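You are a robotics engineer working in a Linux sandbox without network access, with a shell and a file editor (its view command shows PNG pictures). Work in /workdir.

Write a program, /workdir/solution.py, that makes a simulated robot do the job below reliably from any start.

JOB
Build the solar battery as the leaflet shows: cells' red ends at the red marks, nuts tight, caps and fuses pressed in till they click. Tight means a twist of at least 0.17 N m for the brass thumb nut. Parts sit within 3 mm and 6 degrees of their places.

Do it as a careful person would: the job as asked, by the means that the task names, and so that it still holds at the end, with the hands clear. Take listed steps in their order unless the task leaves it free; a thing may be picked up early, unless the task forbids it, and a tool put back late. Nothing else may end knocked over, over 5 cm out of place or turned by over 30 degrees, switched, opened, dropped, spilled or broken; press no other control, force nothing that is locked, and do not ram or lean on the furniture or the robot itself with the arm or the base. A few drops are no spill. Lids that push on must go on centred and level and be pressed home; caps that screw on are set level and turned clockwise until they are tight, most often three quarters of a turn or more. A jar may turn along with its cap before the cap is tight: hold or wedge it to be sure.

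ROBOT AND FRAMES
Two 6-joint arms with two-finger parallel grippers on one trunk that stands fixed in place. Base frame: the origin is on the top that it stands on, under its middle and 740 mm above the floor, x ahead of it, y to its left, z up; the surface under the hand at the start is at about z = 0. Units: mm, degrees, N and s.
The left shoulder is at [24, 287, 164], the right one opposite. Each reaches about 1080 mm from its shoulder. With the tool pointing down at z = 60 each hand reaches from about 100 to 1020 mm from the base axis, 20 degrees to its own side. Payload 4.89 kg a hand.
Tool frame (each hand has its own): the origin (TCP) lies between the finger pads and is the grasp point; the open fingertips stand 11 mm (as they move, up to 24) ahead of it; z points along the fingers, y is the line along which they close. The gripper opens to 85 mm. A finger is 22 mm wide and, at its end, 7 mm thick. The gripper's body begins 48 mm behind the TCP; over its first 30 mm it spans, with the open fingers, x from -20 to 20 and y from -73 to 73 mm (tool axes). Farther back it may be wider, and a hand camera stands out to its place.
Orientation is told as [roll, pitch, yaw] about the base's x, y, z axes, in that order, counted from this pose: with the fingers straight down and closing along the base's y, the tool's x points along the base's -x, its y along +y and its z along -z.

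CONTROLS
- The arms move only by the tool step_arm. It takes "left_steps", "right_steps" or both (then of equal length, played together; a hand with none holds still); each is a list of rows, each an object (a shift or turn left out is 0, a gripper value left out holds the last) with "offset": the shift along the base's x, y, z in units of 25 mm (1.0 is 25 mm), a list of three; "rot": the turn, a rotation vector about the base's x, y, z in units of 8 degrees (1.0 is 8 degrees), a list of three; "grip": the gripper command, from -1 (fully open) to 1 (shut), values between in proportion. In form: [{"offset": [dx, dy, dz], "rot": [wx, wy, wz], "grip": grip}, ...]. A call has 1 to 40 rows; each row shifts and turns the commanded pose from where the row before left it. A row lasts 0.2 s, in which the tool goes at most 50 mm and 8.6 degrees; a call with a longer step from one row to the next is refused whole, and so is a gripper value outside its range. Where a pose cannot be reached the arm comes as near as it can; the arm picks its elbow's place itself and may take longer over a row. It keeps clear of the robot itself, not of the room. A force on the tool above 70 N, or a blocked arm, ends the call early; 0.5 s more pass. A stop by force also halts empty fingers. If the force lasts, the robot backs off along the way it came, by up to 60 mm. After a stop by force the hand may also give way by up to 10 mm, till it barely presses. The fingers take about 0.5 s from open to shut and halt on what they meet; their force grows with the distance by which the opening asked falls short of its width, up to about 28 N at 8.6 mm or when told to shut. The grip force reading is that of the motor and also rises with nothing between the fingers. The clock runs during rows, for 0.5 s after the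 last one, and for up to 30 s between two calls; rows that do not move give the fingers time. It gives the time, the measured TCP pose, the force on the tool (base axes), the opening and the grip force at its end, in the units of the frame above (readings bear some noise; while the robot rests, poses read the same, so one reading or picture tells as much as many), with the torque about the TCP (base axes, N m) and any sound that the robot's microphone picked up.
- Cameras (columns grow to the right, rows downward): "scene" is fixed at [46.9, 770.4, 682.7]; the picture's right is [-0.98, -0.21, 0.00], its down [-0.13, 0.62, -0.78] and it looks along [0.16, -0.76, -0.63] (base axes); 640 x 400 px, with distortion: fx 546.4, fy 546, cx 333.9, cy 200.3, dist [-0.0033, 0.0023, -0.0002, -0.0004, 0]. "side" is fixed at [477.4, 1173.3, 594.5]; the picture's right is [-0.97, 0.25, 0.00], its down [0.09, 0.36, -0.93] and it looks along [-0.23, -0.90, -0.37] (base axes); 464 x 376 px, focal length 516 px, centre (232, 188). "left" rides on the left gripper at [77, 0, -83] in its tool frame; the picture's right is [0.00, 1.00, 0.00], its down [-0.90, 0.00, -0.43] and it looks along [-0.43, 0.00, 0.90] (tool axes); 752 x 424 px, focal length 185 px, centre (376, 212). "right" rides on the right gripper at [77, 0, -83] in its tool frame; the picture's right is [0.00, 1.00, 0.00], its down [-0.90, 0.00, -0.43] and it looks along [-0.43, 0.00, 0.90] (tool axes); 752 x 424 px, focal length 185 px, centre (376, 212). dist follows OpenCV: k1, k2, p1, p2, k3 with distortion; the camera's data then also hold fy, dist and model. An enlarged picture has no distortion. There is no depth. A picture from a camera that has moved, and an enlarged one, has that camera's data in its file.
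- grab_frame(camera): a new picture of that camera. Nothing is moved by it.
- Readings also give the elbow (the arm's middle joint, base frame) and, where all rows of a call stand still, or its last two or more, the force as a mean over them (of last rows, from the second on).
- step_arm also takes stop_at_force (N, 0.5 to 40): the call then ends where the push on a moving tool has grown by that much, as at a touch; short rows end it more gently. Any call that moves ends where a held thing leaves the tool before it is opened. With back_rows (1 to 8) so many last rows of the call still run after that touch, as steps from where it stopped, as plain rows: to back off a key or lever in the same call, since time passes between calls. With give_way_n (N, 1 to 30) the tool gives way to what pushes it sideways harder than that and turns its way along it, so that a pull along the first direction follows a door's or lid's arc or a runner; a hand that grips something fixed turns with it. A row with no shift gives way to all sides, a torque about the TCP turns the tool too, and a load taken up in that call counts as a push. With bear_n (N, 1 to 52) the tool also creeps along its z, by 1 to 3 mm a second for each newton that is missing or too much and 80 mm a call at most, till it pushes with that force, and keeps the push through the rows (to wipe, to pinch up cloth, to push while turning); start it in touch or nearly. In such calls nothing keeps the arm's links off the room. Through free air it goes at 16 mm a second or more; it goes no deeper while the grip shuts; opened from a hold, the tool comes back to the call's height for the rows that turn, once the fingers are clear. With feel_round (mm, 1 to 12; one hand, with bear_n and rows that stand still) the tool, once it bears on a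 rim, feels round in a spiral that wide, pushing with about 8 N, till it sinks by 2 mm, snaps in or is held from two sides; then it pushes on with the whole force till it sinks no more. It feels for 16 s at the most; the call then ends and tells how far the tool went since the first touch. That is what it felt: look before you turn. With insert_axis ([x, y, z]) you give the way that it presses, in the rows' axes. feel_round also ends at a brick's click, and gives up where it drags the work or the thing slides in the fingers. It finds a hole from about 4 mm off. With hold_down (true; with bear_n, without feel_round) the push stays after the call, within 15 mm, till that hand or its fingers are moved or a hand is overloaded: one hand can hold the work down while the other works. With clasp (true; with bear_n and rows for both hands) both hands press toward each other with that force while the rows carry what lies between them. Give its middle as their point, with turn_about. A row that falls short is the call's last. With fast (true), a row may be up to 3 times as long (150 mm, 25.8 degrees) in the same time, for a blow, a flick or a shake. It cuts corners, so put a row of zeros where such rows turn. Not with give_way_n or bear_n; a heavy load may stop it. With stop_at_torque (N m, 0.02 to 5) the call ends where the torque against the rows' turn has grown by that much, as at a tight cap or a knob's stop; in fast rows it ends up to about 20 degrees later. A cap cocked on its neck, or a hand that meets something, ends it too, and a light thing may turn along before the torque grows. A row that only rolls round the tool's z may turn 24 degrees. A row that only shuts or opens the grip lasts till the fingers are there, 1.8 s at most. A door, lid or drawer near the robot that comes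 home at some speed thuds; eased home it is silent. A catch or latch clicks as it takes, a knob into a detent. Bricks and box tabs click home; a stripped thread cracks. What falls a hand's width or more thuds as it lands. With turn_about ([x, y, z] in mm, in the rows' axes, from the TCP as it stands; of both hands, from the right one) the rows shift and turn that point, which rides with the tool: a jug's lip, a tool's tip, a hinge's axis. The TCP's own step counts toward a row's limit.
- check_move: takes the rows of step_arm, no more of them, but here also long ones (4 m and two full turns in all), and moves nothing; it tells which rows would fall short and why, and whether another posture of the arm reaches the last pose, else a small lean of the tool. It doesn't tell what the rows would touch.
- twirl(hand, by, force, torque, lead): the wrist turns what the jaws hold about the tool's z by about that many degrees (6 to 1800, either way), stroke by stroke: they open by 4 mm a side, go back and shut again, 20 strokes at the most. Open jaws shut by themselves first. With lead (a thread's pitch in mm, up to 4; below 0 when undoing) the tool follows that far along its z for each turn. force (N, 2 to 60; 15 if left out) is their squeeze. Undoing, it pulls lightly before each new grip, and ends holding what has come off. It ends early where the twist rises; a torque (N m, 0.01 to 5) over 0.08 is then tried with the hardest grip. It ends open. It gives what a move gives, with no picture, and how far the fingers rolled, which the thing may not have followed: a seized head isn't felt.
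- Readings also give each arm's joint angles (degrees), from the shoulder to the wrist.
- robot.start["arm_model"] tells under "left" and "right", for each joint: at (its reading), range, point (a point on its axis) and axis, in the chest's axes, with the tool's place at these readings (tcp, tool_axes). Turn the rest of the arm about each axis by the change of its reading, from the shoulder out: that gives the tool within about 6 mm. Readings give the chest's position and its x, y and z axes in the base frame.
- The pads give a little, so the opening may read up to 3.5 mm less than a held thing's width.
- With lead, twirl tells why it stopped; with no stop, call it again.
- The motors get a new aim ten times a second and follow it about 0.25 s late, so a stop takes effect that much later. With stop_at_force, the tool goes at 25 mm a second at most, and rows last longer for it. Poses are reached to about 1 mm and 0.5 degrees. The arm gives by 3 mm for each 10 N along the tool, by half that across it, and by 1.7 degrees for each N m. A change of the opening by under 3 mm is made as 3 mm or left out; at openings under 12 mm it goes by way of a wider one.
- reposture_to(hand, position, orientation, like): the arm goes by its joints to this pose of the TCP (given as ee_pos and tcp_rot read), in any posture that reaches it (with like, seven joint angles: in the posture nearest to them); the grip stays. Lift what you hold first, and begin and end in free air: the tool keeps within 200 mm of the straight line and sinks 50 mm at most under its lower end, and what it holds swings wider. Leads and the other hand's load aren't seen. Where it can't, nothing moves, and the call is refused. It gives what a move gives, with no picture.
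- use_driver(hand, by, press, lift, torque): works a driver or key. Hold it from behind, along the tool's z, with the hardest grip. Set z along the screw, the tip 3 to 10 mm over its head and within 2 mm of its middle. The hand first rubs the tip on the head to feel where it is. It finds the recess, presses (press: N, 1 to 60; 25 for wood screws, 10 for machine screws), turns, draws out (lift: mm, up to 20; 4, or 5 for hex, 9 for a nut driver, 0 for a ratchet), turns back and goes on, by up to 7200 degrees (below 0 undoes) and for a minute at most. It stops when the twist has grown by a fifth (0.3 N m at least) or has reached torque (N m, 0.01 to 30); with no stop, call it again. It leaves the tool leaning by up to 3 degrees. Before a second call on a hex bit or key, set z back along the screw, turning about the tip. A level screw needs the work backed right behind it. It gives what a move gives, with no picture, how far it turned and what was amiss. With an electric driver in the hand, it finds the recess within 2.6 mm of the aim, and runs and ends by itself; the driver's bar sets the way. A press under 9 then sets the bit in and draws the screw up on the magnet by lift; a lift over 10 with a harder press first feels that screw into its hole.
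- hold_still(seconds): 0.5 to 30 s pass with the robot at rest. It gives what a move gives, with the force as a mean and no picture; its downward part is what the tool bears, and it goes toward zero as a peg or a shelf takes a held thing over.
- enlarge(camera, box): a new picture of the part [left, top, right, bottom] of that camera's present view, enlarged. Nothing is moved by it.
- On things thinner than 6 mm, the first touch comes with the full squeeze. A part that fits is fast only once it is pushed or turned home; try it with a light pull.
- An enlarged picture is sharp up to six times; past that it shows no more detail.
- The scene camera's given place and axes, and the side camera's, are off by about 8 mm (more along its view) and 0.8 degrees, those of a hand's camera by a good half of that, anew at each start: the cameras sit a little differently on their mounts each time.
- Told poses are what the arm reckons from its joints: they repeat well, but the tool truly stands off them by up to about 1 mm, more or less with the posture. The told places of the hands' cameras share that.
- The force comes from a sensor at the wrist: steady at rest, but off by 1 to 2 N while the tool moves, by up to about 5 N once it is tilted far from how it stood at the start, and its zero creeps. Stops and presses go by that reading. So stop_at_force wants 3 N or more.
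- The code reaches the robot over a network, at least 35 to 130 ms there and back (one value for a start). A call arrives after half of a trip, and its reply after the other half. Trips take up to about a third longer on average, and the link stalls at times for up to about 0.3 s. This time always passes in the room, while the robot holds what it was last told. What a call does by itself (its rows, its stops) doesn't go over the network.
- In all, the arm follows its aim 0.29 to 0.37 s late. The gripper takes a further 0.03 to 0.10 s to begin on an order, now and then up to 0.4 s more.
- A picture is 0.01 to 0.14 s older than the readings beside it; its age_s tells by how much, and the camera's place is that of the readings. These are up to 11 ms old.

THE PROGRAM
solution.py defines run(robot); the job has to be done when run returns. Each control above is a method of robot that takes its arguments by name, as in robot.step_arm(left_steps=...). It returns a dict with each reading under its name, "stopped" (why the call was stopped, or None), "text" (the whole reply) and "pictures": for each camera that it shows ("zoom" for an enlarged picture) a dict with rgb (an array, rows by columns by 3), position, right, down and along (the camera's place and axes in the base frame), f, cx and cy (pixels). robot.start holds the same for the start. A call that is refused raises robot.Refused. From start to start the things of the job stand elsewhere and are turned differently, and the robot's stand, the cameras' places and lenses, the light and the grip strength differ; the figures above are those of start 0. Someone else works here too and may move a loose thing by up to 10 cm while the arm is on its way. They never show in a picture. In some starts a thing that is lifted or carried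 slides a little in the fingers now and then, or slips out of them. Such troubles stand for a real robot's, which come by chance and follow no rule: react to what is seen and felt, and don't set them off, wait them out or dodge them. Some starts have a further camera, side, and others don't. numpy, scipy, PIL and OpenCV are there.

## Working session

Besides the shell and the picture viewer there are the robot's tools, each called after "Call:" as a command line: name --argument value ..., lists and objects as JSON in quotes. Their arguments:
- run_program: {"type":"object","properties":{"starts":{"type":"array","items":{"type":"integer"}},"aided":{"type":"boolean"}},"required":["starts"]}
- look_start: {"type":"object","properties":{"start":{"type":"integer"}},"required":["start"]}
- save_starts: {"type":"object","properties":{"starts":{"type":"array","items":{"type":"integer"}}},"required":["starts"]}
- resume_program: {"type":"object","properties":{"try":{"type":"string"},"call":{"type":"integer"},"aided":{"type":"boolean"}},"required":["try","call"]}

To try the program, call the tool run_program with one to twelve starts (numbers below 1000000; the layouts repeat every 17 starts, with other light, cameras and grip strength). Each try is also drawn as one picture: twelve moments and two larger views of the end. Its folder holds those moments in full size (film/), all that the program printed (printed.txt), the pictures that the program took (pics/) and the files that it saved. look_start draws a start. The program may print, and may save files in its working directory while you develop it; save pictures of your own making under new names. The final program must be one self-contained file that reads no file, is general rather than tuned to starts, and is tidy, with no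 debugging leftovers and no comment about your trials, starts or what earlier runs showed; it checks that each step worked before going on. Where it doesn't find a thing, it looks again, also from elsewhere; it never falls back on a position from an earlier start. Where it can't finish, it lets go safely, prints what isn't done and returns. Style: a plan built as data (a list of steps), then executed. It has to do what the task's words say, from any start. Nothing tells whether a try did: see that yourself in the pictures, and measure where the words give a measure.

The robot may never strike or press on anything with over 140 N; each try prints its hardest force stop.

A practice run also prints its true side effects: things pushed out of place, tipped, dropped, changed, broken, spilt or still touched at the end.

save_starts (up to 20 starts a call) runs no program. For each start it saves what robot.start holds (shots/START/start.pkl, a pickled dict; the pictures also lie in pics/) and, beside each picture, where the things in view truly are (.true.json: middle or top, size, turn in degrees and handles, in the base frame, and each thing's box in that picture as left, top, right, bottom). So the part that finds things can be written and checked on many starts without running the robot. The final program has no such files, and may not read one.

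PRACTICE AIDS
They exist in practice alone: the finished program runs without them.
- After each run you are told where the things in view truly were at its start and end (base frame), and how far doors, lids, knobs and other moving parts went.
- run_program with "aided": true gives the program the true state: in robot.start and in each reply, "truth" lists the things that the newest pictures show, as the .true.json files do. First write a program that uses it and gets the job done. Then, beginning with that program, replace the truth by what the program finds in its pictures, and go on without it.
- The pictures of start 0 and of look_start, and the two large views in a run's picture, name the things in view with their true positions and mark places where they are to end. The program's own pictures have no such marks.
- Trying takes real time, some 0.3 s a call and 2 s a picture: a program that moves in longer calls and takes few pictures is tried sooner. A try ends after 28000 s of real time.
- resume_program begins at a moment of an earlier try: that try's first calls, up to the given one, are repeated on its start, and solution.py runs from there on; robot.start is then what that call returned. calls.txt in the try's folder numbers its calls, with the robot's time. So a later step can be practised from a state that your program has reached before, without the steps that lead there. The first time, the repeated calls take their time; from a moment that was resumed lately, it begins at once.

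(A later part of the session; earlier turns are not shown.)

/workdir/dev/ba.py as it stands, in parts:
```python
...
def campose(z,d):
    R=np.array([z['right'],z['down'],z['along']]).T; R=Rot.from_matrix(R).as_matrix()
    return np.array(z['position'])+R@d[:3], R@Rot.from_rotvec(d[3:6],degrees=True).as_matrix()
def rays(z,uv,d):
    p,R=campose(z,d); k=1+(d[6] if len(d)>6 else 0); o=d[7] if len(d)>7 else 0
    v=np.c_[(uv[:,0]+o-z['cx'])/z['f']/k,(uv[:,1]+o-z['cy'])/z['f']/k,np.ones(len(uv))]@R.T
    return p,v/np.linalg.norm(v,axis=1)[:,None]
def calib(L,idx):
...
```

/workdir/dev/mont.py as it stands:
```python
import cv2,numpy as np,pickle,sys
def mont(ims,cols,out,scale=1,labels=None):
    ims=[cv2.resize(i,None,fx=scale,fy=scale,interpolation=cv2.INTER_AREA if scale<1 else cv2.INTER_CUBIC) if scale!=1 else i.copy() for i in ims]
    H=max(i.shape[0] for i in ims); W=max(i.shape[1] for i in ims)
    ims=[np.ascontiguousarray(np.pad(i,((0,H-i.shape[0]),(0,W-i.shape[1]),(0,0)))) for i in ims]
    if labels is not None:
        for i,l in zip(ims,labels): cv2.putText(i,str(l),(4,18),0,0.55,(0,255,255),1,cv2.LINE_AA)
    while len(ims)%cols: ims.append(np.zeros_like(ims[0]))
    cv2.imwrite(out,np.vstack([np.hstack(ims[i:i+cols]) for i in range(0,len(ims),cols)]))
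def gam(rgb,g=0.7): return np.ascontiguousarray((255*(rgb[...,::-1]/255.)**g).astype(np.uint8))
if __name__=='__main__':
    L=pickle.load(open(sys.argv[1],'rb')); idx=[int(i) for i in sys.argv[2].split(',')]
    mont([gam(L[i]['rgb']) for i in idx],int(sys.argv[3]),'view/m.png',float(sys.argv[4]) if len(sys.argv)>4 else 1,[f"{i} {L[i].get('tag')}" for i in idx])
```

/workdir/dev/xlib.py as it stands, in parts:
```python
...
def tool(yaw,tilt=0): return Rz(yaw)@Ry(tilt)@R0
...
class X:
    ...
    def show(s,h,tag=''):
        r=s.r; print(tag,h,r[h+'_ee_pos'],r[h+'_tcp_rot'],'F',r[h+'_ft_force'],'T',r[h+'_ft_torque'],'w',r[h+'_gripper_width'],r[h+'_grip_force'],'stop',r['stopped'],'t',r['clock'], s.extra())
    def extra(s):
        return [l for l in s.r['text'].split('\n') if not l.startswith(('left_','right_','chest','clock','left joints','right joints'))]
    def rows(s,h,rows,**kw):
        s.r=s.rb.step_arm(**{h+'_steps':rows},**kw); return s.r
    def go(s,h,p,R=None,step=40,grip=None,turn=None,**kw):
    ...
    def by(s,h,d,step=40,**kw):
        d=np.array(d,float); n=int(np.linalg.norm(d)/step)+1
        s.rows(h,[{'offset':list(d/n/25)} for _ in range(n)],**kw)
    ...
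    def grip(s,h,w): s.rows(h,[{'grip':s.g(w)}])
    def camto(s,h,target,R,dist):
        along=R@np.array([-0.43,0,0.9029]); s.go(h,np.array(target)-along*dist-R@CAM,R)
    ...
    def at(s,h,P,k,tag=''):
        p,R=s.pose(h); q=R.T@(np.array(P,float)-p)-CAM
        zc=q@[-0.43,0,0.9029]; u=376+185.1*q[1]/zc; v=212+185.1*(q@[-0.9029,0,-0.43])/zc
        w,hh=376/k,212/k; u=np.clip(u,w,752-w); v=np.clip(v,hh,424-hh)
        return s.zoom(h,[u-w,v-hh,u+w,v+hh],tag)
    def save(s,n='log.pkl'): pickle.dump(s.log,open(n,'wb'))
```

```bash
cd /workdir; cat > dev/geo.py <<'EOF'
"""offline: fit dimensions of parts to edges in many views"""
import numpy as np,cv2,pickle,sys
from scipy.spatial.transform import Rotation as Rot
from scipy.optimize import least_squares
from scipy.ndimage import map_coordinates
sys.path.insert(0,'/workdir/dev')
from ba import campose
from mont import mont,gam
def proj(z,P,d):
    p,R=campose(z,d); q=(P-p)@R
    return np.c_[q[:,0]/q[:,2]*z['f']+z['cx']-.5,q[:,1]/q[:,2]*z['f']+z['cy']-.5]
def rect(cx,cy,z,sx,sy,n=10):
    t=np.linspace(-.42,.42,n); o=np.ones(n)
    P=np.vstack([np.c_[cx+t*sx,(cy+s*sy/2)*o,z*o] for s in(-1,1)]+[np.c_[(cx+s*sx/2)*o,cy+t*sy,z*o] for s in(-1,1)])
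    T=np.vstack([np.tile([1.,0,0],(2*n,1)),np.tile([0,1.,0],(2*n,1))]); return P,T
def ring(cx,cy,z,r,n=24):
    a=np.arange(n)*2*np.pi/n; return np.c_[cx+r*np.cos(a),cy+r*np.sin(a),z+0*a],np.c_[-np.sin(a),np.cos(a),0*a]
def fit(L,idx,model,par,d,ranges=(2.5,1.5,1,.6,.4),fixed=(),out=None,cols=2,crop=None):
    names=[k for k in par if k not in fixed]; x=np.array([par[k] for k in names],float)
    def build(x):
        p=dict(par); p.update(zip(names,x)); parts=model(p); R=Rot.from_euler('z',p['yaw'],degrees=True).as_matrix()
        return np.vstack([a for a,b in parts])@R.T+[p['X'],p['Y'],p.get('Z',0)],np.vstack([b for a,b in parts])@R.T
    G={i:cv2.GaussianBlur(np.sqrt(L[i]['rgb'].astype(np.float32)),(0,0),.8) for i in idx}; x0=x.copy()
    for rg in ranges:
        P,T=build(x); obs=[]
        for i in idx:
            z=L[i]; u=proj(z,P,d); t=proj(z,P+.1*T,d)-u; t/=np.linalg.norm(t,axis=1)[:,None]; n=np.c_[-t[:,1],t[:,0]]
            sc=z['f']/np.linalg.norm(P-z['position'],axis=1); k=max(rg*np.median(sc),1.5); s=np.arange(-k-.5,k+.51,.25)
            S=u[:,None]+s[None,:,None]*n[:,None]
            pr=np.stack([map_coordinates(G[i][...,c],[S[...,1],S[...,0]],order=1,mode='nearest') for c in range(3)],-1)
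            g=np.linalg.norm(pr[:,4:]-pr[:,:-4],axis=2); j=g.argmax(1); ok=(j>0)&(j<g.shape[1]-1)&(g.max(1)>.25)&(u[:,0]>4)&(u[:,0]<747)&(u[:,1]>4)&(u[:,1]<420)
            obs.append((z,ok,u+s[2:-2][j][:,None]*n,n,sc))
        def res(x):
            P,T=build(x); return np.concatenate([(((proj(z,P,d)-m)*n).sum(1)/sc)[ok] for z,ok,m,n,sc in obs]+[(x-x0)*.02])
        s=least_squares(res,x,loss='cauchy',f_scale=max(rg/4,.15)); x=s.x
    p=dict(par); p.update(zip(names,x)); print({k:round(float(v),2) for k,v in p.items()},'res',np.median(abs(s.fun)).round(3))
    if out:
        P,T=build(x); ims=[]
        for i in out:
            im=gam(L[i]['rgb']); U=proj(L[i],P,d); k=1
            if crop:
                c=U.mean(0).astype(int); c=np.clip(c,crop,[752-crop,424-crop]); k=2; im=cv2.resize(im[c[1]-crop:c[1]+crop,c[0]-crop:c[0]+crop],None,fx=2,fy=2); U=(U-c+crop+.5)*2-.5
            for u in U:
                if abs(u).max()<3000: cv2.circle(im,(int(u[0]*16),int(u[1]*16)),14,(0,255,0),-1,cv2.LINE_AA,4)
            ims.append(im)
        mont(ims,cols,'/workdir/view/m.png')
    return p
def tri(L,obs,d):
    from ba import rays
    A=np.zeros((3,3)); b=np.zeros(3)
    for i,u,v in obs:
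        p,r=rays(L[i],np.array([[u,v]],float),d); M=np.eye(3)-np.outer(r[0],r[0]); A+=M; b+=M@p
    return np.linalg.solve(A,b).round(1)
EOF
cat > dev/g1.py <<'EOF'
from geo import *
L=pickle.load(open('runs/003_start12/log.pkl','rb')); d=np.load('dev/d12.npy')
from ba import rays
def onz(i,u,v,z):
    p,r=rays(L[i],np.array([[u,v]],float),d); return (p+r[0]*(z-p[2])/r[0,2]).round(1)
print('pin top red',tri(L,[(2,385,223),(7,304,357),(13,377,363)],d))
print('pin top black',tri(L,[(3,370,225),(7,464,86),(13,377,70)],d))
print('washer red',tri(L,[(2,376,119),(7,347,372),(13,423,359)],d))
print('washer blk',tri(L,[(3,380,327),(7,415,57),(13,332,74)],d))
print('mark',tri(L,[(2,190,73),(7,406,295),(13,443,277)],d))
print('mark2',tri(L,[(2,53,371),(7,314,175),(13,311,216)],d))
print('slot',tri(L,[(2,388,334),(7,259,331),(13,328,363)],d))
print('slotb',tri(L,[(3,369,114),(7,516,108),(13,426,69)],d))
EOF
PYTHONPATH=dev python3 dev/g1.py
```

```text
Traceback (most recent call last):
  File "/workdir/dev/g1.py", line 1, in <module>
    from geo import *
  File "/workdir/dev/geo.py", line 2, in <module>
    import numpy as np,cv2,pickle,sys
ModuleNotFoundError: No module named 'cv2'
```

```bash
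cd /workdir; echo $PYTHONPATH; python3 dev/g1.py
```

```text
pin top red [390.9  46.3  92.4]
pin top black [ 391.1 -162.6   94.7]
washer red [357.7  44.9  88.4]
washer blk [ 424.2 -163.3   84.7]
mark [333.9  -5.6  30.9]
mark2 [447.6 -58.4  32.2]
slot [427.2  50.5  81.9]
slotb [ 354.1 -168.9   79.1]
```

```bash
cd /workdir; cat > dev/g1.py <<'EOF'
from geo import *
L=pickle.load(open('runs/003_start12/log.pkl','rb')); d=np.load('dev/d12.npy')
def base(p):
    o=[]
    for k,s in((-1,-1),(0,1),(1,-1)):
        o+=[rect(k*p['pitch'],0,p['zb'],p['pw'],p['pl']),rect(k*p['pitch'],s*p['my'],p['zb'],p['mw'],p['ml'],6)]
    for s in(-1,1):
        o+=[rect(s*p['bx'],0,p['zp'],p['bw'],p['bl'],14),rect(s*p['sx'],-s*p['sy'],p['zp'],p['sl'],p['sw'],6),ring(s*p['px'],s*p['py'],p['zw'],p['rw']),ring(s*p['px'],s*p['py'],p['zt'],p['rt'],12),ring(s*p['nx'],0,p['zn'],p['rn'],12)]
    return o
par=dict(X=391,Y=-58.5,yaw=-90,pitch=52,zb=31,pw=36,pl=102,my=56.5,mw=34,ml=10,bx=110,zp=81,bw=44,bl=120,sx=109,sy=36,sl=24,sw=4,px=104,py=33,zw=85,rw=10,zt=102,rt=2,nx=104,zn=94,rn=1.6)
p=fit(L,range(1,25),base,par,d,ranges=(2.5,2,1.5,1,.6,.4),out=[2,3,23,24])
EOF
python3 dev/g1.py
```

```text
{'X': 391.04, 'Y': -58.76, 'yaw': -90.0, 'pitch': 52.05, 'zb': 34.92, 'pw': 35.16, 'pl': 101.0, 'my': 56.34, 'mw': 33.7, 'ml': 11.79, 'bx': 108.92, 'zp': 82.91, 'bw': 42.13, 'bl': 115.92, 'sx': 109.0, 'sy': 36.02, 'sl': 23.08, 'sw': 3.73, 'px': 104.01, 'py': 32.98, 'zw': 87.06, 'rw': 9.22, 'zt': 100.87, 'rt': 2.11, 'nx': 104.08, 'zn': 94.79, 'rn': 1.87} res 0.183
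```

View /workdir/view/m.png

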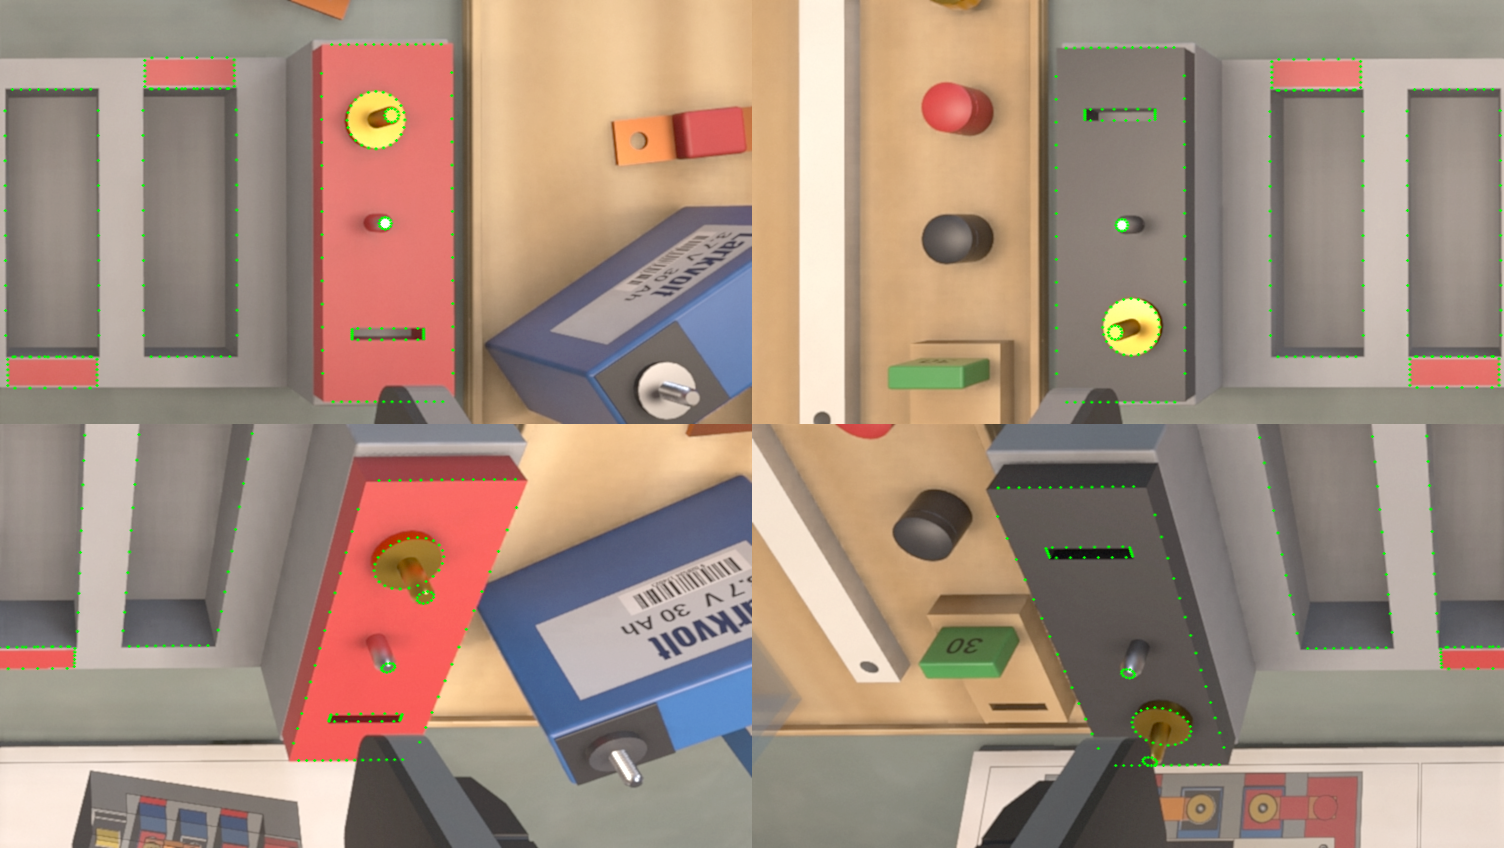

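```bash
cd /workdir; cat > dev/g2.py <<'EOF'
from geo import *
from ba import calib
L=pickle.load(open('runs/003_start12/log.pkl','rb')); d=np.load('dev/d12.npy')
import cv2
ims=[]
def keep(): ims.append(cv2.imread('view/m.png'))
def cell(p):
    o=[rect(0,0,p['zt'],p['w'],p['l'])]
    for s in(-1,1): o+=[rect(0,s*p['py'],p['zt'],p['pw'],p['pl']),ring(0,s*p['sy'],p['zw'],p['rw']),ring(0,s*p['sy'],p['zs'],2.1,12)]
    return o
fit(L,[25,28,31],cell,dict(X=451,Y=326,Z=5,yaw=-90,zt=74,w=34,l=100,py=33,pw=32,pl=32,sy=33,zw=78,rw=9,zs=91),d,fixed=('Z','w','l'),out=[25,28,31],cols=3,crop=200); 
def bus(p):
    return [rect(0,0,p['zt'],p['l'],p['w'],14),ring(-p['hx'],0,p['zt'],p['r']),ring(p['hx'],0,p['zt'],p['r']),rect(0,0,p['zs'],p['sl'],p['sw'])]
keep()
fit(L,[26,29,32],bus,dict(X=326,Y=276,Z=5,yaw=0,zt=2,l=70,w=18,hx=26,r=3.6,zs=10,sl=23,sw=18),d,fixed=('Z',),out=[26,29,32],cols=3,crop=200); keep()
def nut(p): return [ring(0,0,p['zt'],p['r'],40),ring(0,0,p['zt'],p['rh'])]
fit(L,[27,30,33],nut,dict(X=238,Y=294,Z=5,yaw=0,zt=18,r=11.5,rh=3.4),d,fixed=('Z','yaw'),out=[27,30,33],cols=3,crop=200); keep()
cv2.imwrite('view/m.png',cv2.resize(np.vstack(ims),None,fx=.6,fy=.6,interpolation=cv2.INTER_AREA))
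dr=calib(L,range(40,52)); np.save('dev/d12r.npy',dr)
EOF
python3 dev/g2.py
```

```text
{'X': 450.97, 'Y': 326.23, 'Z': 5.0, 'yaw': -89.92, 'zt': 75.76, 'w': 34.0, 'l': 100.0, 'py': 32.23, 'pw': 31.13, 'pl': 32.55, 'sy': 32.97, 'zw': 79.17, 'rw': 9.12, 'zs': 91.09} res 0.1
{'X': 325.95, 'Y': 276.35, 'Z': 5.0, 'yaw': 0.04, 'zt': 2.52, 'l': 70.05, 'w': 18.23, 'hx': 25.99, 'r': 3.64, 'zs': 9.62, 'sl': 23.45, 'sw': 17.58} res 0.082
{'X': 237.96, 'Y': 294.27, 'Z': 5.0, 'yaw': 0.0, 'zt': 17.45, 'r': 11.9, 'rh': 3.23} res 0.115
12 80 1.2451090026631721 [29.219  1.627 -2.264 -1.233 -7.44   7.954  0.     1.9  ]
4 60 0.5043855683831653 [ 20.323   2.107 -15.385  -1.089  -4.599   4.7     0.      0.715]
1.5 30 0.25919748157657774 [ 13.393   1.382 -19.445  -0.8    -2.81    2.558   0.      0.995]
1.0 29 0.2411476312020095 [ 13.541   1.347 -19.328  -0.798  -2.824   2.569   0.      0.892]
```

View /workdir/view/m.png

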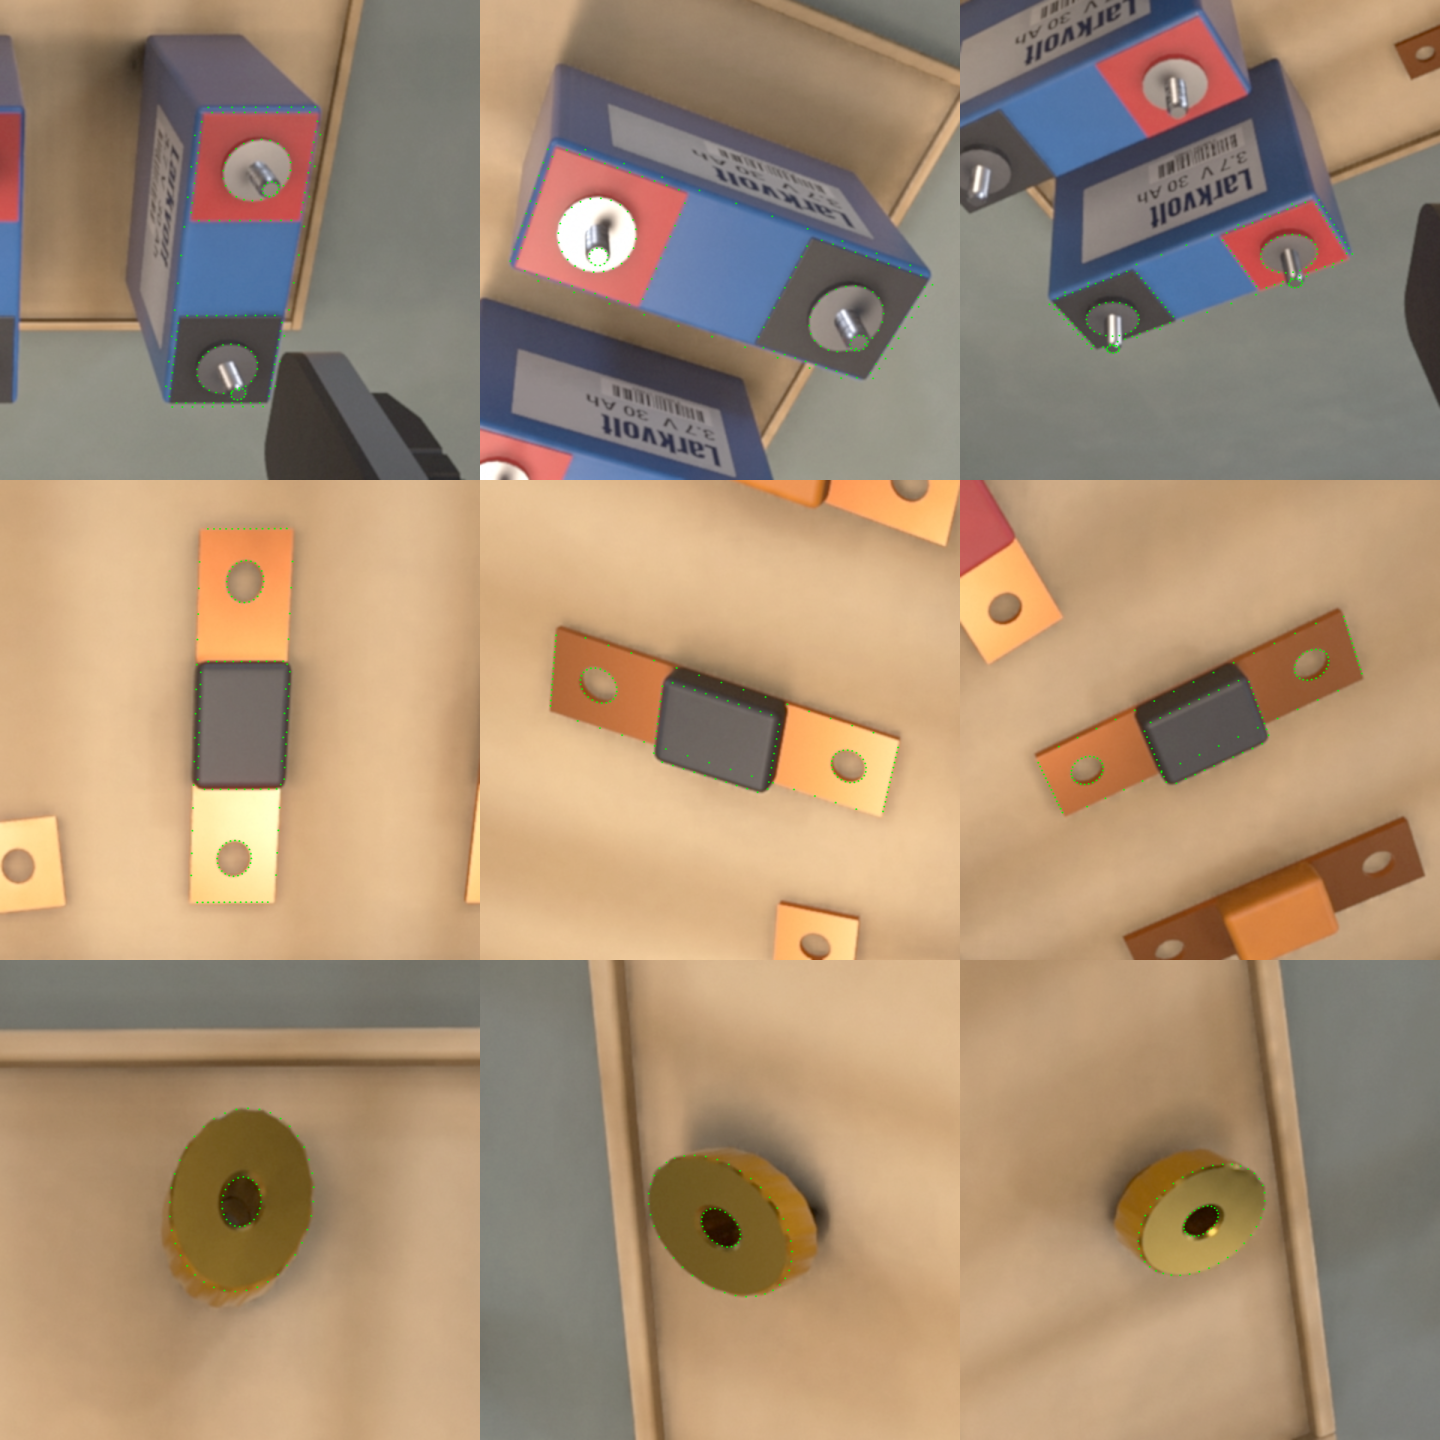

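```bash
cd /workdir
cat > dev/e2.py <<'EOF'
def run(robot):
    x=X(robot); h='left'; O=np.array([1.0,1.25,-1])
    def W(bx,by,z): return np.array([390+by,-60-bx,z])+O
    x.go('right',[330,-480,350])
    x.go(h,[450,480,200],tool(0))
    for w in (85,60,40,25,12,0):
        x.go(h,[450,480,32],grip=w); x.by(h,[0,0,-30],step=1,stop_at_force=4); x.show(h,'touch %d'%w)
        if w==25:
            x.rows(h,[{},{},{}]); x.show(h,' still'); x.by(h,[0,0,-3]); x.show(h,' -3'); x.rows(h,[{},{},{}]); x.show(h,' still');x.by(h,[0,0,3]); x.show(h,' +3')
        x.by(h,[0,0,12])
    x.go(h,[450,480,200],grip=60)
    def pick(p,R,w,hi=200):
        x.go(h,[p[0],p[1],hi],R,grip=w); x.go(h,[p[0],p[1],p[2]+15],R); x.go(h,p,R,step=8); x.show(h,'at'); x.grip(h,0); x.show(h,'shut'); x.go(h,[p[0],p[1],hi],R); x.rows(h,[{},{},{}]); x.show(h,'lifted')
    def down(p,R,z1,w,hi=200,F=8,tag=''):
        x.go(h,[p[0],p[1],hi],R); x.go(h,p,R); x.go(h,p,R); x.show(h,'hover '+tag); x.at(h,np.array(p)-[0,0,25],2.2,tag+' hover'); x.at(h,np.array(p)-[0,0,20],5,tag+' hover')
        x.by(h,[0,0,z1-p[2]],step=3,stop_at_force=F); x.show(h,'down')
        if w: x.grip(h,w); x.show(h,'open'); x.go(h,[p[0],p[1],hi],R)
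    # cells: tips 20 below the top
    pick(np.array([450,325,84])+O,tool(0),56,230); down(W(52,0,150),tool(0),80,42,230,tag='cell')
    pick(np.array([450,245,84])+O,tool(-0),56,230)
    x.go(h,W(0,0,230),turn=-180); 
    x.show(h,'turned'); x.go(h,W(0,0,230),tool(0))
    down(W(0,0,150),tool(0),80,42,230,tag='cell')
    pick(np.array([426,165,84])+O,tool(-56),56,230); down(W(-52,0,150),tool(0),80,42,230,tag='cell')
    x.camto(h,W(0,0,80),tool(0,0),220); x.at(h,W(0,0,80),1.7,'cells in')
    pick(np.array([365,-315,6+24+1.5])+O,tool(0),36); x.go(h,W(0,0,200),tool(90)); down(W(0,0,135),tool(90),100,26,tag='bar')
    x.camto(h,W(0,0,80),tool(0,0),220); x.at(h,W(0,0,80),1.7,'bar in')
    pick(np.array([325,335,6+24+1.5])+O,tool(0),36); x.go(h,W(-26,33,200),tool(90)); down(W(-26,33,135),tool(90),100,26,tag='bus')
    pick(np.array([237,293,6+24+11])+O,tool(0),40); down(W(-52,33,150),tool(0),110,0,tag='nut',F=5)
    for i in range(3):
        x.r=robot.twirl(hand=h,by=720,force=15,torque=0.25,lead=1.0); x.show(h,'twirl'); x.at(h,W(-52,33,100),4,'twirled')
    x.by(h,[0,0,70])
    x.camto(h,W(0,0,80),tool(0,0),220); x.at(h,W(0,0,80),1.7,'nut in')
    x.save()
EOF
cat dev/xlib.py dev/e2.py > solution.py
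```

```text
(no output)
```

Call:
run_program --starts '[12]'

```text
start 12: the program ran to its end; ended at 198 s after 124 calls; force stops 0; side effects: none; picture: runs/004_start12/film.png
truly, at the start (base frame, mm): battery base middle [390.0, -60.0, 51.0], turned -90.0 degrees; blue battery cell middle [450.0, 325.0, 52.0], turned -90.0 degrees; blue battery cell middle [450.0, 245.0, 52.0], turned -90.0 degrees; blue battery cell middle [426.0, 165.0, 52.0], turned -146.0 degrees; red busbar middle [355.0, 203.0, 11.0], turned 96.0 degrees; orange busbar middle [325.0, 335.0, 11.0], turned 0.0 degrees; orange busbar middle [286.0, 30.0, 5.0], turned 69.0 degrees; black busbar middle [325.0, 275.0, 11.0], turned 0.0 degrees; white clamp bar middle [365.0, -315.0, 11.0], turned 0.0 degrees; clear terminal guard middle [365.0, -425.0, 41.0], turned 0.0 degrees; brass thumb nut middle [160.0, 325.0, 9.0], turned 151.0 degrees; brass thumb nut middle [237.0, 293.0, 15.0], turned -158.0 degrees; brass thumb nut middle [162.0, 243.0, 9.0], turned -19.0 degrees; brass thumb nut middle [164.0, 175.0, 9.0], turned 39.0 degrees; brass thumb nut middle [240.0, -260.0, 15.0], turned 90.0 degrees; brass thumb nut middle [292.0, -260.0, 15.0], turned 90.0 degrees
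truly, at the end (base frame, mm): battery base middle [390.0, -60.0, 51.0], turned -90.0 degrees; blue battery cell middle [391.0, -112.0, 55.0], turned -90.0 degrees; blue battery cell middle [233.0, -68.0, 17.0], turned 0.0 degrees; blue battery cell middle [391.0, -7.0, 55.0], turned -90.0 degrees; red busbar middle [355.0, 203.0, 11.0], turned 96.0 degrees; orange busbar middle [424.0, -32.0, 86.0], turned 90.0 degrees; orange busbar middle [286.0, 30.0, 5.0], turned 69.0 degrees; black busbar middle [325.0, 275.0, 11.0], turned 0.0 degrees; white clamp bar middle [391.0, -60.0, 89.0], turned 90.0 degrees; clear terminal guard middle [365.0, -425.0, 41.0], turned 0.0 degrees; brass thumb nut middle [160.0, 325.0, 9.0], turned 151.0 degrees; brass thumb nut middle [237.0, 293.0, 15.0], turned -158.0 degrees; brass thumb nut middle [162.0, 243.0, 9.0], turned -19.0 degrees; brass thumb nut middle [164.0, 175.0, 9.0], turned 39.0 degrees; brass thumb nut middle [240.0, -260.0, 15.0], turned 90.0 degrees; brass thumb nut middle [292.0, -260.0, 15.0], turned 90.0 degrees
.3 []
hover bus left [423.6, -33.4, 134.5] [-0.3, 0.4, 89.9] F [-1.2, 0.3, 0.4] T [-0.02, -0.17, 0.02] w 18.7 27.7 stop None t 164.7 []
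down left [423.9, -33.6, 112.0] [-0.3, 0.1, 89.9] F [-0.8, -0.2, 0.2] T [0.04, -0.13, 0.02] w 18.7 28.0 stop stopped in row 11 (left hand): the force on the tool changed by as much as was asked; the commanded pose now lies on the row's line, as far along as the tool got t 167.8 ["stopped in row 11 (left hand): the force on the tool changed by as much as was asked; the commanded pose now lies on the row's line, as far along as the tool got"]
open left [423.9, -33.6, 112.0] [-0.3, 0.1, 89.9] F [-0.8, -0.1, -0.5] T [0.03, -0.11, 0.02] w 26.0 0.0 stop None t 168.9 []
at left [237.6, 294.7, 104.7] [0.2, 0.2, 0.2] F [-0.3, 0.3, 1.1] T [-0.02, -0.05, 0.01] w 40.0 0.1 stop None t 175.8 ["left hand out of reach, approached as far as the arm can: row 1 (row 1: the arm would meet the robot's body; short by 7.0 mm and 0.0 degrees)"]
shut left [237.6, 294.7, 104.7] [0.2, 0.2, 0.2] F [-0.7, 0.2, 0.9] T [-0.02, -0.1, 0.01] w 0.0 22.9 stop None t 177.2 []
lifted left [237.9, 294.5, 200.3] [-0.3, 0.1, -0.3] F [0.0, -0.7, -0.2] T [0.1, -0.01, 0.01] w 0.0 22.1 stop None t 179.9 []
hover nut left [424.0, -6.8, 148.8] [0.1, -0.1, -0.2] F [-0.7, 0.4, 0.4] T [-0.04, -0.13, 0.01] w 0.0 22.3 stop None t 184.6 []
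down left [424.0, -6.7, 123.6] [0.1, -0.1, -0.2] F [-0.9, 0.4, 0.7] T [-0.03, -0.14, 0.01] w 0.0 18.0 stop stopped in row 12 (left hand): the force on the tool changed by as much as was asked; the commanded pose now lies on the row's line, as far along as the tool got t 187.9 ["stopped in row 12 (left hand): the force on the tool changed by as much as was asked; the commanded pose now lies on the row's line, as far along as the tool got"]
twirl left [424.0, -6.7, 123.6] [0.1, -0.1, -0.2] F [-0.7, 0.8, 0.1] T [-0.09, -0.11, 0.01] w 0.0 22.9 stop the jaws are shut, and hold nothing t 190.1 ['fingers rolled: 0.0', 'strokes: 0', 'stopped: the jaws are shut, and hold nothing']
twirl left [424.0, -6.7, 123.6] [0.1, -0.1, -0.2] F [-1.1, 1.0, 0.2] T [-0.12, -0.17, 0.01] w 0.0 22.4 stop the jaws are shut, and hold nothing t 192.5 ['fingers rolled: 0.0', 'strokes: 0', 'stopped: the jaws are shut, and hold nothing']
twirl left [424.0, -6.7, 123.6] [0.1, -0.1, -0.2] F [-1.0, 1.1, 0.2] T [-0.14, -0.15, 0.01] w 0.0 22.5 stop the jaws are shut, and hold nothing t 195.0 ['fingers rolled: 0.0', 'strokes: 0', 'stopped: the jaws are shut, and hold nothing']
```

```bash
cd /workdir; cut -c1-420 $(ls -d runs/* | tail -1)/printed.txt
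```

```text
touch 85 left [450.4, 480.5, 10.8] [0.0, 0.0, 0.0] F [0.0, 0.5, 0.9] T [-0.09, -0.02, 0.0] w 85.3 0.0 stop stopped in row 24 (left hand): the force on the tool changed by as much as was asked; the commanded pose now lies on the row's line, as far along as the tool got t 11.8 ["stopped in row 24 (left hand): the force on the tool changed by as much as was asked; the commanded pose now lies on the row's line, as far al
touch 60 left [450.1, 480.3, 18.7] [0.0, 0.0, 0.1] F [-0.7, 1.1, 0.5] T [-0.14, -0.13, 0.04] w 60.3 0.1 stop stopped in row 16 (left hand): the force on the tool changed by as much as was asked; the commanded pose now lies on the row's line, as far along as the tool got t 18.3 ["stopped in row 16 (left hand): the force on the tool changed by as much as was asked; the commanded pose now lies on the row's line, as far 
touch 40 left [450.4, 480.3, 22.3] [0.0, 0.0, 0.0] F [-1.0, 0.9, 0.8] T [-0.11, -0.15, 0.03] w 40.3 0.1 stop stopped in row 13 (left hand): the force on the tool changed by as much as was asked; the commanded pose now lies on the row's line, as far along as the tool got t 23.4 ["stopped in row 13 (left hand): the force on the tool changed by as much as was asked; the commanded pose now lies on the row's line, as far 
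touch 25 left [450.4, 480.2, 23.8] [0.0, 0.0, 0.1] F [0.0, 0.6, 1.2] T [-0.08, -0.01, 0.01] w 25.2 0.1 stop stopped in row 11 (left hand): the force on the tool changed by as much as was asked; the commanded pose now lies on the row's line, as far along as the tool got t 28.9 ["stopped in row 11 (left hand): the force on the tool changed by as much as was asked; the commanded pose now lies on the row's line, as far a
 still left [450.3, 480.2, 23.8] [0.0, 0.0, 0.1] F [-0.1, 0.8, 0.8] T [-0.11, -0.03, 0.01] w 25.2 0.2 stop None t 30.2 []
 -3 left [450.3, 480.2, 23.8] [0.0, 0.0, 0.1] F [-2.3, -0.3, 9.3] T [-0.11, 0.02, 0.0] w 25.2 0.1 stop None t 31.2 []
 still left [450.3, 480.2, 23.8] [0.0, 0.0, 0.1] F [-2.4, -0.5, 9.6] T [-0.08, 0.02, 0.01] w 25.2 0.2 stop None t 32.6 []
 +3 left [450.3, 480.2, 23.8] [0.0, 0.0, 0.1] F [-0.2, 0.8, 1.1] T [-0.1, -0.03, 0.01] w 25.2 0.1 stop None t 33.5 []
touch 12 left [450.4, 480.0, 24.3] [0.0, 0.0, 0.0] F [-0.5, 0.7, 0.6] T [-0.09, -0.08, 0.03] w 12.5 0.1 stop stopped in row 10 (left hand): the force on the tool changed by as much as was asked; the commanded pose now lies on the row's line, as far along as the tool got t 38.1 ["stopped in row 10 (left hand): the force on the tool changed by as much as was asked; the commanded pose now lies on the row's line, as far 
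touch 0 left [450.5, 480.9, 24.0] [0.0, 0.0, 0.0] F [-0.9, 0.4, 0.3] T [-0.02, -0.13, 0.02] w 0.0 20.3 stop stopped in row 11 (left hand): the force on the tool changed by as much as was asked; the commanded pose now lies on the row's line, as far along as the tool got t 43.5 ["stopped in row 11 (left hand): the force on the tool changed by as much as was asked; the commanded pose now lies on the row's line, as far a
at left [450.8, 326.6, 83.0] [-0.1, -0.2, 0.1] F [-0.1, -0.2, 0.4] T [0.05, -0.01, 0.02] w 56.4 0.1 stop None t 50.6 []
shut left [450.9, 326.6, 83.1] [-0.1, -0.4, 0.0] F [1.0, -0.1, -0.7] T [0.04, -0.04, 0.03] w 34.1 28.0 stop None t 52.4 []
lifted left [450.8, 326.3, 229.6] [0.0, 0.3, 0.1] F [-0.5, 1.2, -5.6] T [-0.16, -0.08, 0.01] w 34.1 27.7 stop None t 55.4 []
hover cell left [391.1, -110.9, 148.8] [0.3, 0.0, -0.3] F [-0.9, 0.7, -5.2] T [-0.11, -0.13, 0.03] w 34.1 27.9 stop None t 61.0 []
down left [391.1, -111.1, 86.0] [-0.1, -0.3, 0.0] F [0.3, -0.7, -4.3] T [-0.07, 0.04, 0.07] w 34.1 27.7 stop stopped in row 24 (left hand): the force on the tool changed by as much as was asked; the commanded pose now lies on the row's line, as far along as the tool got t 66.8 ["stopped in row 24 (left hand): the force on the tool changed by as much as was asked; the commanded pose now lies on the row's line, as far 
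open left [391.2, -111.2, 86.1] [0.5, 0.0, 0.0] F [-0.6, 0.7, 0.2] T [-0.09, -0.09, 0.02] w 41.6 0.1 stop None t 68.0 []
at left [452.0, 246.3, 83.6] [0.1, 0.0, 0.0] F [-0.3, 0.8, 0.6] T [-0.09, -0.06, 0.02] w 56.7 0.0 stop None t 75.1 []
shut left [451.5, 246.4, 83.6] [0.1, 0.0, 0.0] F [-0.6, 0.9, 0.3] T [-0.1, -0.33, 0.04] w 34.1 28.2 stop None t 76.2 []
lifted left [451.2, 246.1, 229.7] [0.0, 0.0, 0.0] F [-0.8, 0.5, -6.0] T [-0.06, -0.15, 0.0] w 34.1 27.6 stop None t 79.2 []
turned left [391.3, -60.0, 229.9] [0.1, -0.3, 179.7] F [-0.4, 0.8, -5.6] T [-0.11, -0.05, 0.0] w 34.1 27.9 stop None t 84.6 []
hover cell left [388.3, -62.4, 228.7] [-0.3, 0.0, 141.8] F [-0.2, 0.5, -5.3] T [-0.08, -0.02, 0.01] w 34.1 28.3 stop None t 89.4 ['left hand out of reach, approached as far as the arm can: row 1 (row 1: joint 6 at its end (1 is at the shoulder); short by 4.0 mm and 8.0 degrees)']
down left [388.5, -62.2, 165.1] [-0.2, 0.4, 141.8] F [0.2, 0.5, -4.7] T [-0.08, -0.01, 0.02] w 34.1 27.8 stop stopped in row 24 (left hand): the force on the tool changed by as much as was asked; the commanded pose now lies on the row's line, as far along as the tool got t 95.3 ["stopped in row 24 (left hand): the force on the tool changed by as much as was asked; the commanded pose now lies on the row's line, as far
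open left [388.5, -62.3, 165.1] [-0.7, 0.2, 141.8] F [-0.6, 0.7, 0.4] T [-0.09, -0.1, 0.01] w 41.6 0.1 stop None t 96.5 []
at left [427.3, 166.8, 82.9] [0.0, -0.1, -56.1] F [-1.1, 0.3, 0.6] T [-0.01, -0.16, 0.02] w 56.4 0.1 stop None t 105.1 []
shut left [427.2, 166.7, 83.0] [-0.1, -0.2, -56.2] F [-0.9, 1.1, 0.6] T [-0.24, -0.17, 0.0] w 34.1 27.1 stop None t 106.5 []
lifted left [426.8, 166.1, 230.4] [0.2, 0.2, -55.6] F [-0.9, 0.8, -5.5] T [-0.1, -0.15, 0.01] w 34.1 27.5 stop None t 109.4 []
hover cell left [391.1, -7.4, 148.8] [0.5, 0.2, -0.1] F [-0.5, 0.4, -5.8] T [-0.05, -0.07, 0.02] w 34.1 27.8 stop None t 113.9 []
down left [390.7, -7.5, 86.1] [0.3, 0.0, 0.0] F [-0.5, 0.5, -5.5] T [-0.17, -0.1, 0.02] w 34.1 27.6 stop stopped in row 24 (left hand): the force on the tool changed by as much as was asked; the commanded pose now lies on the row's line, as far along as the tool got t 119.7 ["stopped in row 24 (left hand): the force on the tool changed by as much as was asked; the commanded pose now lies on the row's line, as far alo
open left [391.0, -6.6, 86.0] [0.3, 0.0, 0.0] F [-0.1, 0.5, 0.0] T [-0.07, -0.04, 0.02] w 41.6 0.1 stop None t 120.8 []
at left [366.2, -313.9, 30.2] [-0.2, -0.1, 0.0] F [-0.4, 0.9, -0.2] T [-0.11, -0.04, 0.01] w 36.4 0.1 stop None t 128.6 []
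shut left [366.2, -313.8, 30.2] [-0.1, -0.1, 0.0] F [-0.7, 0.8, 0.1] T [-0.09, -0.14, 0.03] w 17.9 27.6 stop None t 129.8 []
lifted left [366.3, -313.8, 200.2] [-0.1, 0.3, 0.0] F [-0.7, 1.0, -1.8] T [-0.13, -0.09, 0.01] w 17.9 28.0 stop None t 132.9 []
hover bar left [391.2, -58.2, 133.8] [0.2, -0.2, 90.0] F [-0.2, 0.3, -0.5] T [-0.02, -0.03, 0.01] w 17.9 27.4 stop None t 139.4 []
down left [390.9, -58.8, 108.6] [0.2, -0.2, 90.0] F [-1.0, 0.3, 0.9] T [-0.16, -0.13, 0.0] w 17.9 27.4 stop stopped in row 12 (left hand): the force on the tool changed by as much as was asked; the commanded pose now lies on the row's line, as far along as the tool got t 142.7 ["stopped in row 12 (left hand): the force on the tool changed by as much as was asked; the commanded pose now lies on the row's line, as far 
open left [390.9, -58.8, 108.5] [0.2, -0.1, 90.0] F [-1.1, 0.1, 0.9] T [-0.03, -0.15, 0.0] w 26.0 0.1 stop None t 143.9 []
at left [325.6, 336.1, 30.3] [0.3, 0.1, -0.4] F [-0.1, 0.5, 0.3] T [-0.09, -0.01, 0.03] w 35.9 0.1 stop None t 154.0 []
shut left [325.6, 336.1, 30.2] [0.3, 0.1, -0.4] F [-0.4, 0.1, 0.3] T [-0.04, -0.06, 0.02] w 18.7 27.5 stop None t 155.2 []
lifted left [325.9, 336.7, 200.1] [-0.1, 0.1, 0.1] F [-0.4, 0.2, -0.9] T [-0.02, -0.03, 0.0] w 18.7 27.4 stop None t 158.3 []
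hover bus left [423.6, -33.4, 134.5] [-0.3, 0.4, 89.9] F [-1.2, 0.3, 0.4] T [-0.02, -0.17, 0.02] w 18.7 27.7 stop None t 164.7 []
down left [423.9, -33.6, 112.0] [-0.3, 0.1, 89.9] F [-0.8, -0.2, 0.2] T [0.04, -0.13, 0.02] w 18.7 28.0 stop stopped in row 11 (left hand): the force on the tool changed by as much as was asked; the commanded pose now lies on the row's line, as far along as the tool got t 167.8 ["stopped in row 11 (left hand): the force on the tool changed by as much as was asked; the commanded pose now lies on the row's line, as far
open left [423.9, -33.6, 112.0] [-0.3, 0.1, 89.9] F [-0.8, -0.1, -0.5] T [0.03, -0.11, 0.02] w 26.0 0.0 stop None t 168.9 []
at left [237.6, 294.7, 104.7] [0.2, 0.2, 0.2] F [-0.3, 0.3, 1.1] T [-0.02, -0.05, 0.01] w 40.0 0.1 stop None t 175.8 ["left hand out of reach, approached as far as the arm can: row 1 (row 1: the arm would meet the robot's body; short by 7.0 mm and 0.0 degrees)"]
shut left [237.6, 294.7, 104.7] [0.2, 0.2, 0.2] F [-0.7, 0.2, 0.9] T [-0.02, -0.1, 0.01] w 0.0 22.9 stop None t 177.2 []
lifted left [237.9, 294.5, 200.3] [-0.3, 0.1, -0.3] F [0.0, -0.7, -0.2] T [0.1, -0.01, 0.01] w 0.0 22.1 stop None t 179.9 []
hover nut left [424.0, -6.8, 148.8] [0.1, -0.1, -0.2] F [-0.7, 0.4, 0.4] T [-0.04, -0.13, 0.01] w 0.0 22.3 stop None t 184.6 []
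down left [424.0, -6.7, 123.6] [0.1, -0.1, -0.2] F [-0.9, 0.4, 0.7] T [-0.03, -0.14, 0.01] w 0.0 18.0 stop stopped in row 12 (left hand): the force on the tool changed by as much as was asked; the commanded pose now lies on the row's line, as far along as the tool got t 187.9 ["stopped in row 12 (left hand): the force on the tool changed by as much as was asked; the commanded pose now lies on the row's line, as far a
twirl left [424.0, -6.7, 123.6] [0.1, -0.1, -0.2] F [-0.7, 0.8, 0.1] T [-0.09, -0.11, 0.01] w 0.0 22.9 stop the jaws are shut, and hold nothing t 190.1 ['fingers rolled: 0.0', 'strokes: 0', 'stopped: the jaws are shut, and hold nothing']
twirl left [424.0, -6.7, 123.6] [0.1, -0.1, -0.2] F [-1.1, 1.0, 0.2] T [-0.12, -0.17, 0.01] w 0.0 22.4 stop the jaws are shut, and hold nothing t 192.5 ['fingers rolled: 0.0', 'strokes: 0', 'stopped: the jaws are shut, and hold nothing']
twirl left [424.0, -6.7, 123.6] [0.1, -0.1, -0.2] F [-1.0, 1.1, 0.2] T [-0.14, -0.15, 0.01] w 0.0 22.5 stop the jaws are shut, and hold nothing t 195.0 ['fingers rolled: 0.0', 'strokes: 0', 'stopped: the jaws are shut, and hold nothing']
```

```bash
cd /workdir
python3 - <<'EOF'
s=open('dev/xlib.py').read()
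s=s.replace("""'stop',r['stopped'],'t',r['clock'], s.extra())""","""'t',r['clock'], s.extra())""")
s=s.replace("return [l for l in s.r","return [l.replace('the force on the tool changed by as much as was asked; the commanded pose now lies on the row\\'s line, as far along as the tool got','FORCE') for l in s.r")
open('dev/xlib.py','w').write(s)
EOF
cat > dev/e3.py <<'EOF'
def run(robot):
    x=X(robot); h='left'; O=np.array([1.0,1.25,-1])
    def W(bx,by,z): return np.array([390+by,-60-bx,z])+O
    x.go('right',[330,-560,350])
    x.go(h,[450,325,200],tool(0)); x.show(h)
    for d in ([.3,0,0],[.3,0,0],[.3,0,0],[-.3,0,0],[-.3,0,0],[0,.5,0],[0,.5,0],[0,-.5,0],[0,0,-.5],[0,0,-.5],[0,0,-5],[0,0,-5],[0,0,-20]):
        x.by(h,d); print(d,x.r['left_ee_pos'],x.r['left_tcp_rot'])
    for w in ([.3,0,0],[.3,0,0],[-.3,0,0],[0,.3,0],[0,-.3,0],[0,0,.3],[0,0,.3],[0,0,-.3]):
        x.rows(h,[{'rot':list(np.array(w)/8)}]); print('r',w,x.r['left_ee_pos'],x.r['left_tcp_rot'])
    x.r=robot.hold_still(seconds=2); x.show(h)
    def pick(p,R,w,hi=200):
        x.go(h,[p[0],p[1],hi],R,grip=w); x.go(h,[p[0],p[1],p[2]+15],R); x.go(h,p,R,step=8); x.grip(h,0); x.show(h,'shut'); x.go(h,[p[0],p[1],hi],R)
    def down(p,R,z1,w,hi=200,F=8,tag=''):
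        x.go(h,[p[0],p[1],hi],R); x.go(h,p,R); x.go(h,p,R); x.at(h,np.array(p)-[0,0,25],2.2,tag+' hover')
        x.by(h,[0,0,z1-p[2]],step=3,stop_at_force=F); x.show(h,'down '+tag)
        if w: x.grip(h,w); x.go(h,[p[0],p[1],hi],R)
    pick(np.array([450,325,84])+O,tool(0),56,230); down(W(52,0,150),tool(0),80,42,230,tag='cell')
    pick(np.array([450,245,84])+O,tool(0),56,230)
    x.go(h,W(0,0,230),turn=-180); down(W(0,0,150),tool(180),80,42,230,tag='cell'); x.go(h,W(0,0,230),turn=180)
    pick(np.array([426,165,84])+O,tool(-56),56,230); down(W(-52,0,150),tool(0),80,42,230,tag='cell')
    pick(np.array([365,-315,6+24+1.5])+O,tool(0),36); x.go(h,W(0,0,200),tool(90)); down(W(0,0,135),tool(90),100,26,tag='bar')
    for src,yaw,bx,by in(([325,335,31.5],0,-26,33),([325,275,31.5],0,78,33),([355,203,31.5],96,-78,-33),([286,30,25.5],69,26,-33)):
        pick(np.array(src)+O,tool(yaw),36); x.go(h,W(bx,by,200),tool(90)); down(W(bx,by,135),tool(90),100,26,tag='bus')
    x.go(h,W(0,0,200),tool(0))
    x.camto(h,W(0,0,80),tool(0,0),220); x.at(h,W(0,0,80),1.7,'bus in')
    x.save()
EOF
cat dev/xlib.py dev/e3.py > solution.py
```

```text
(no output)
```

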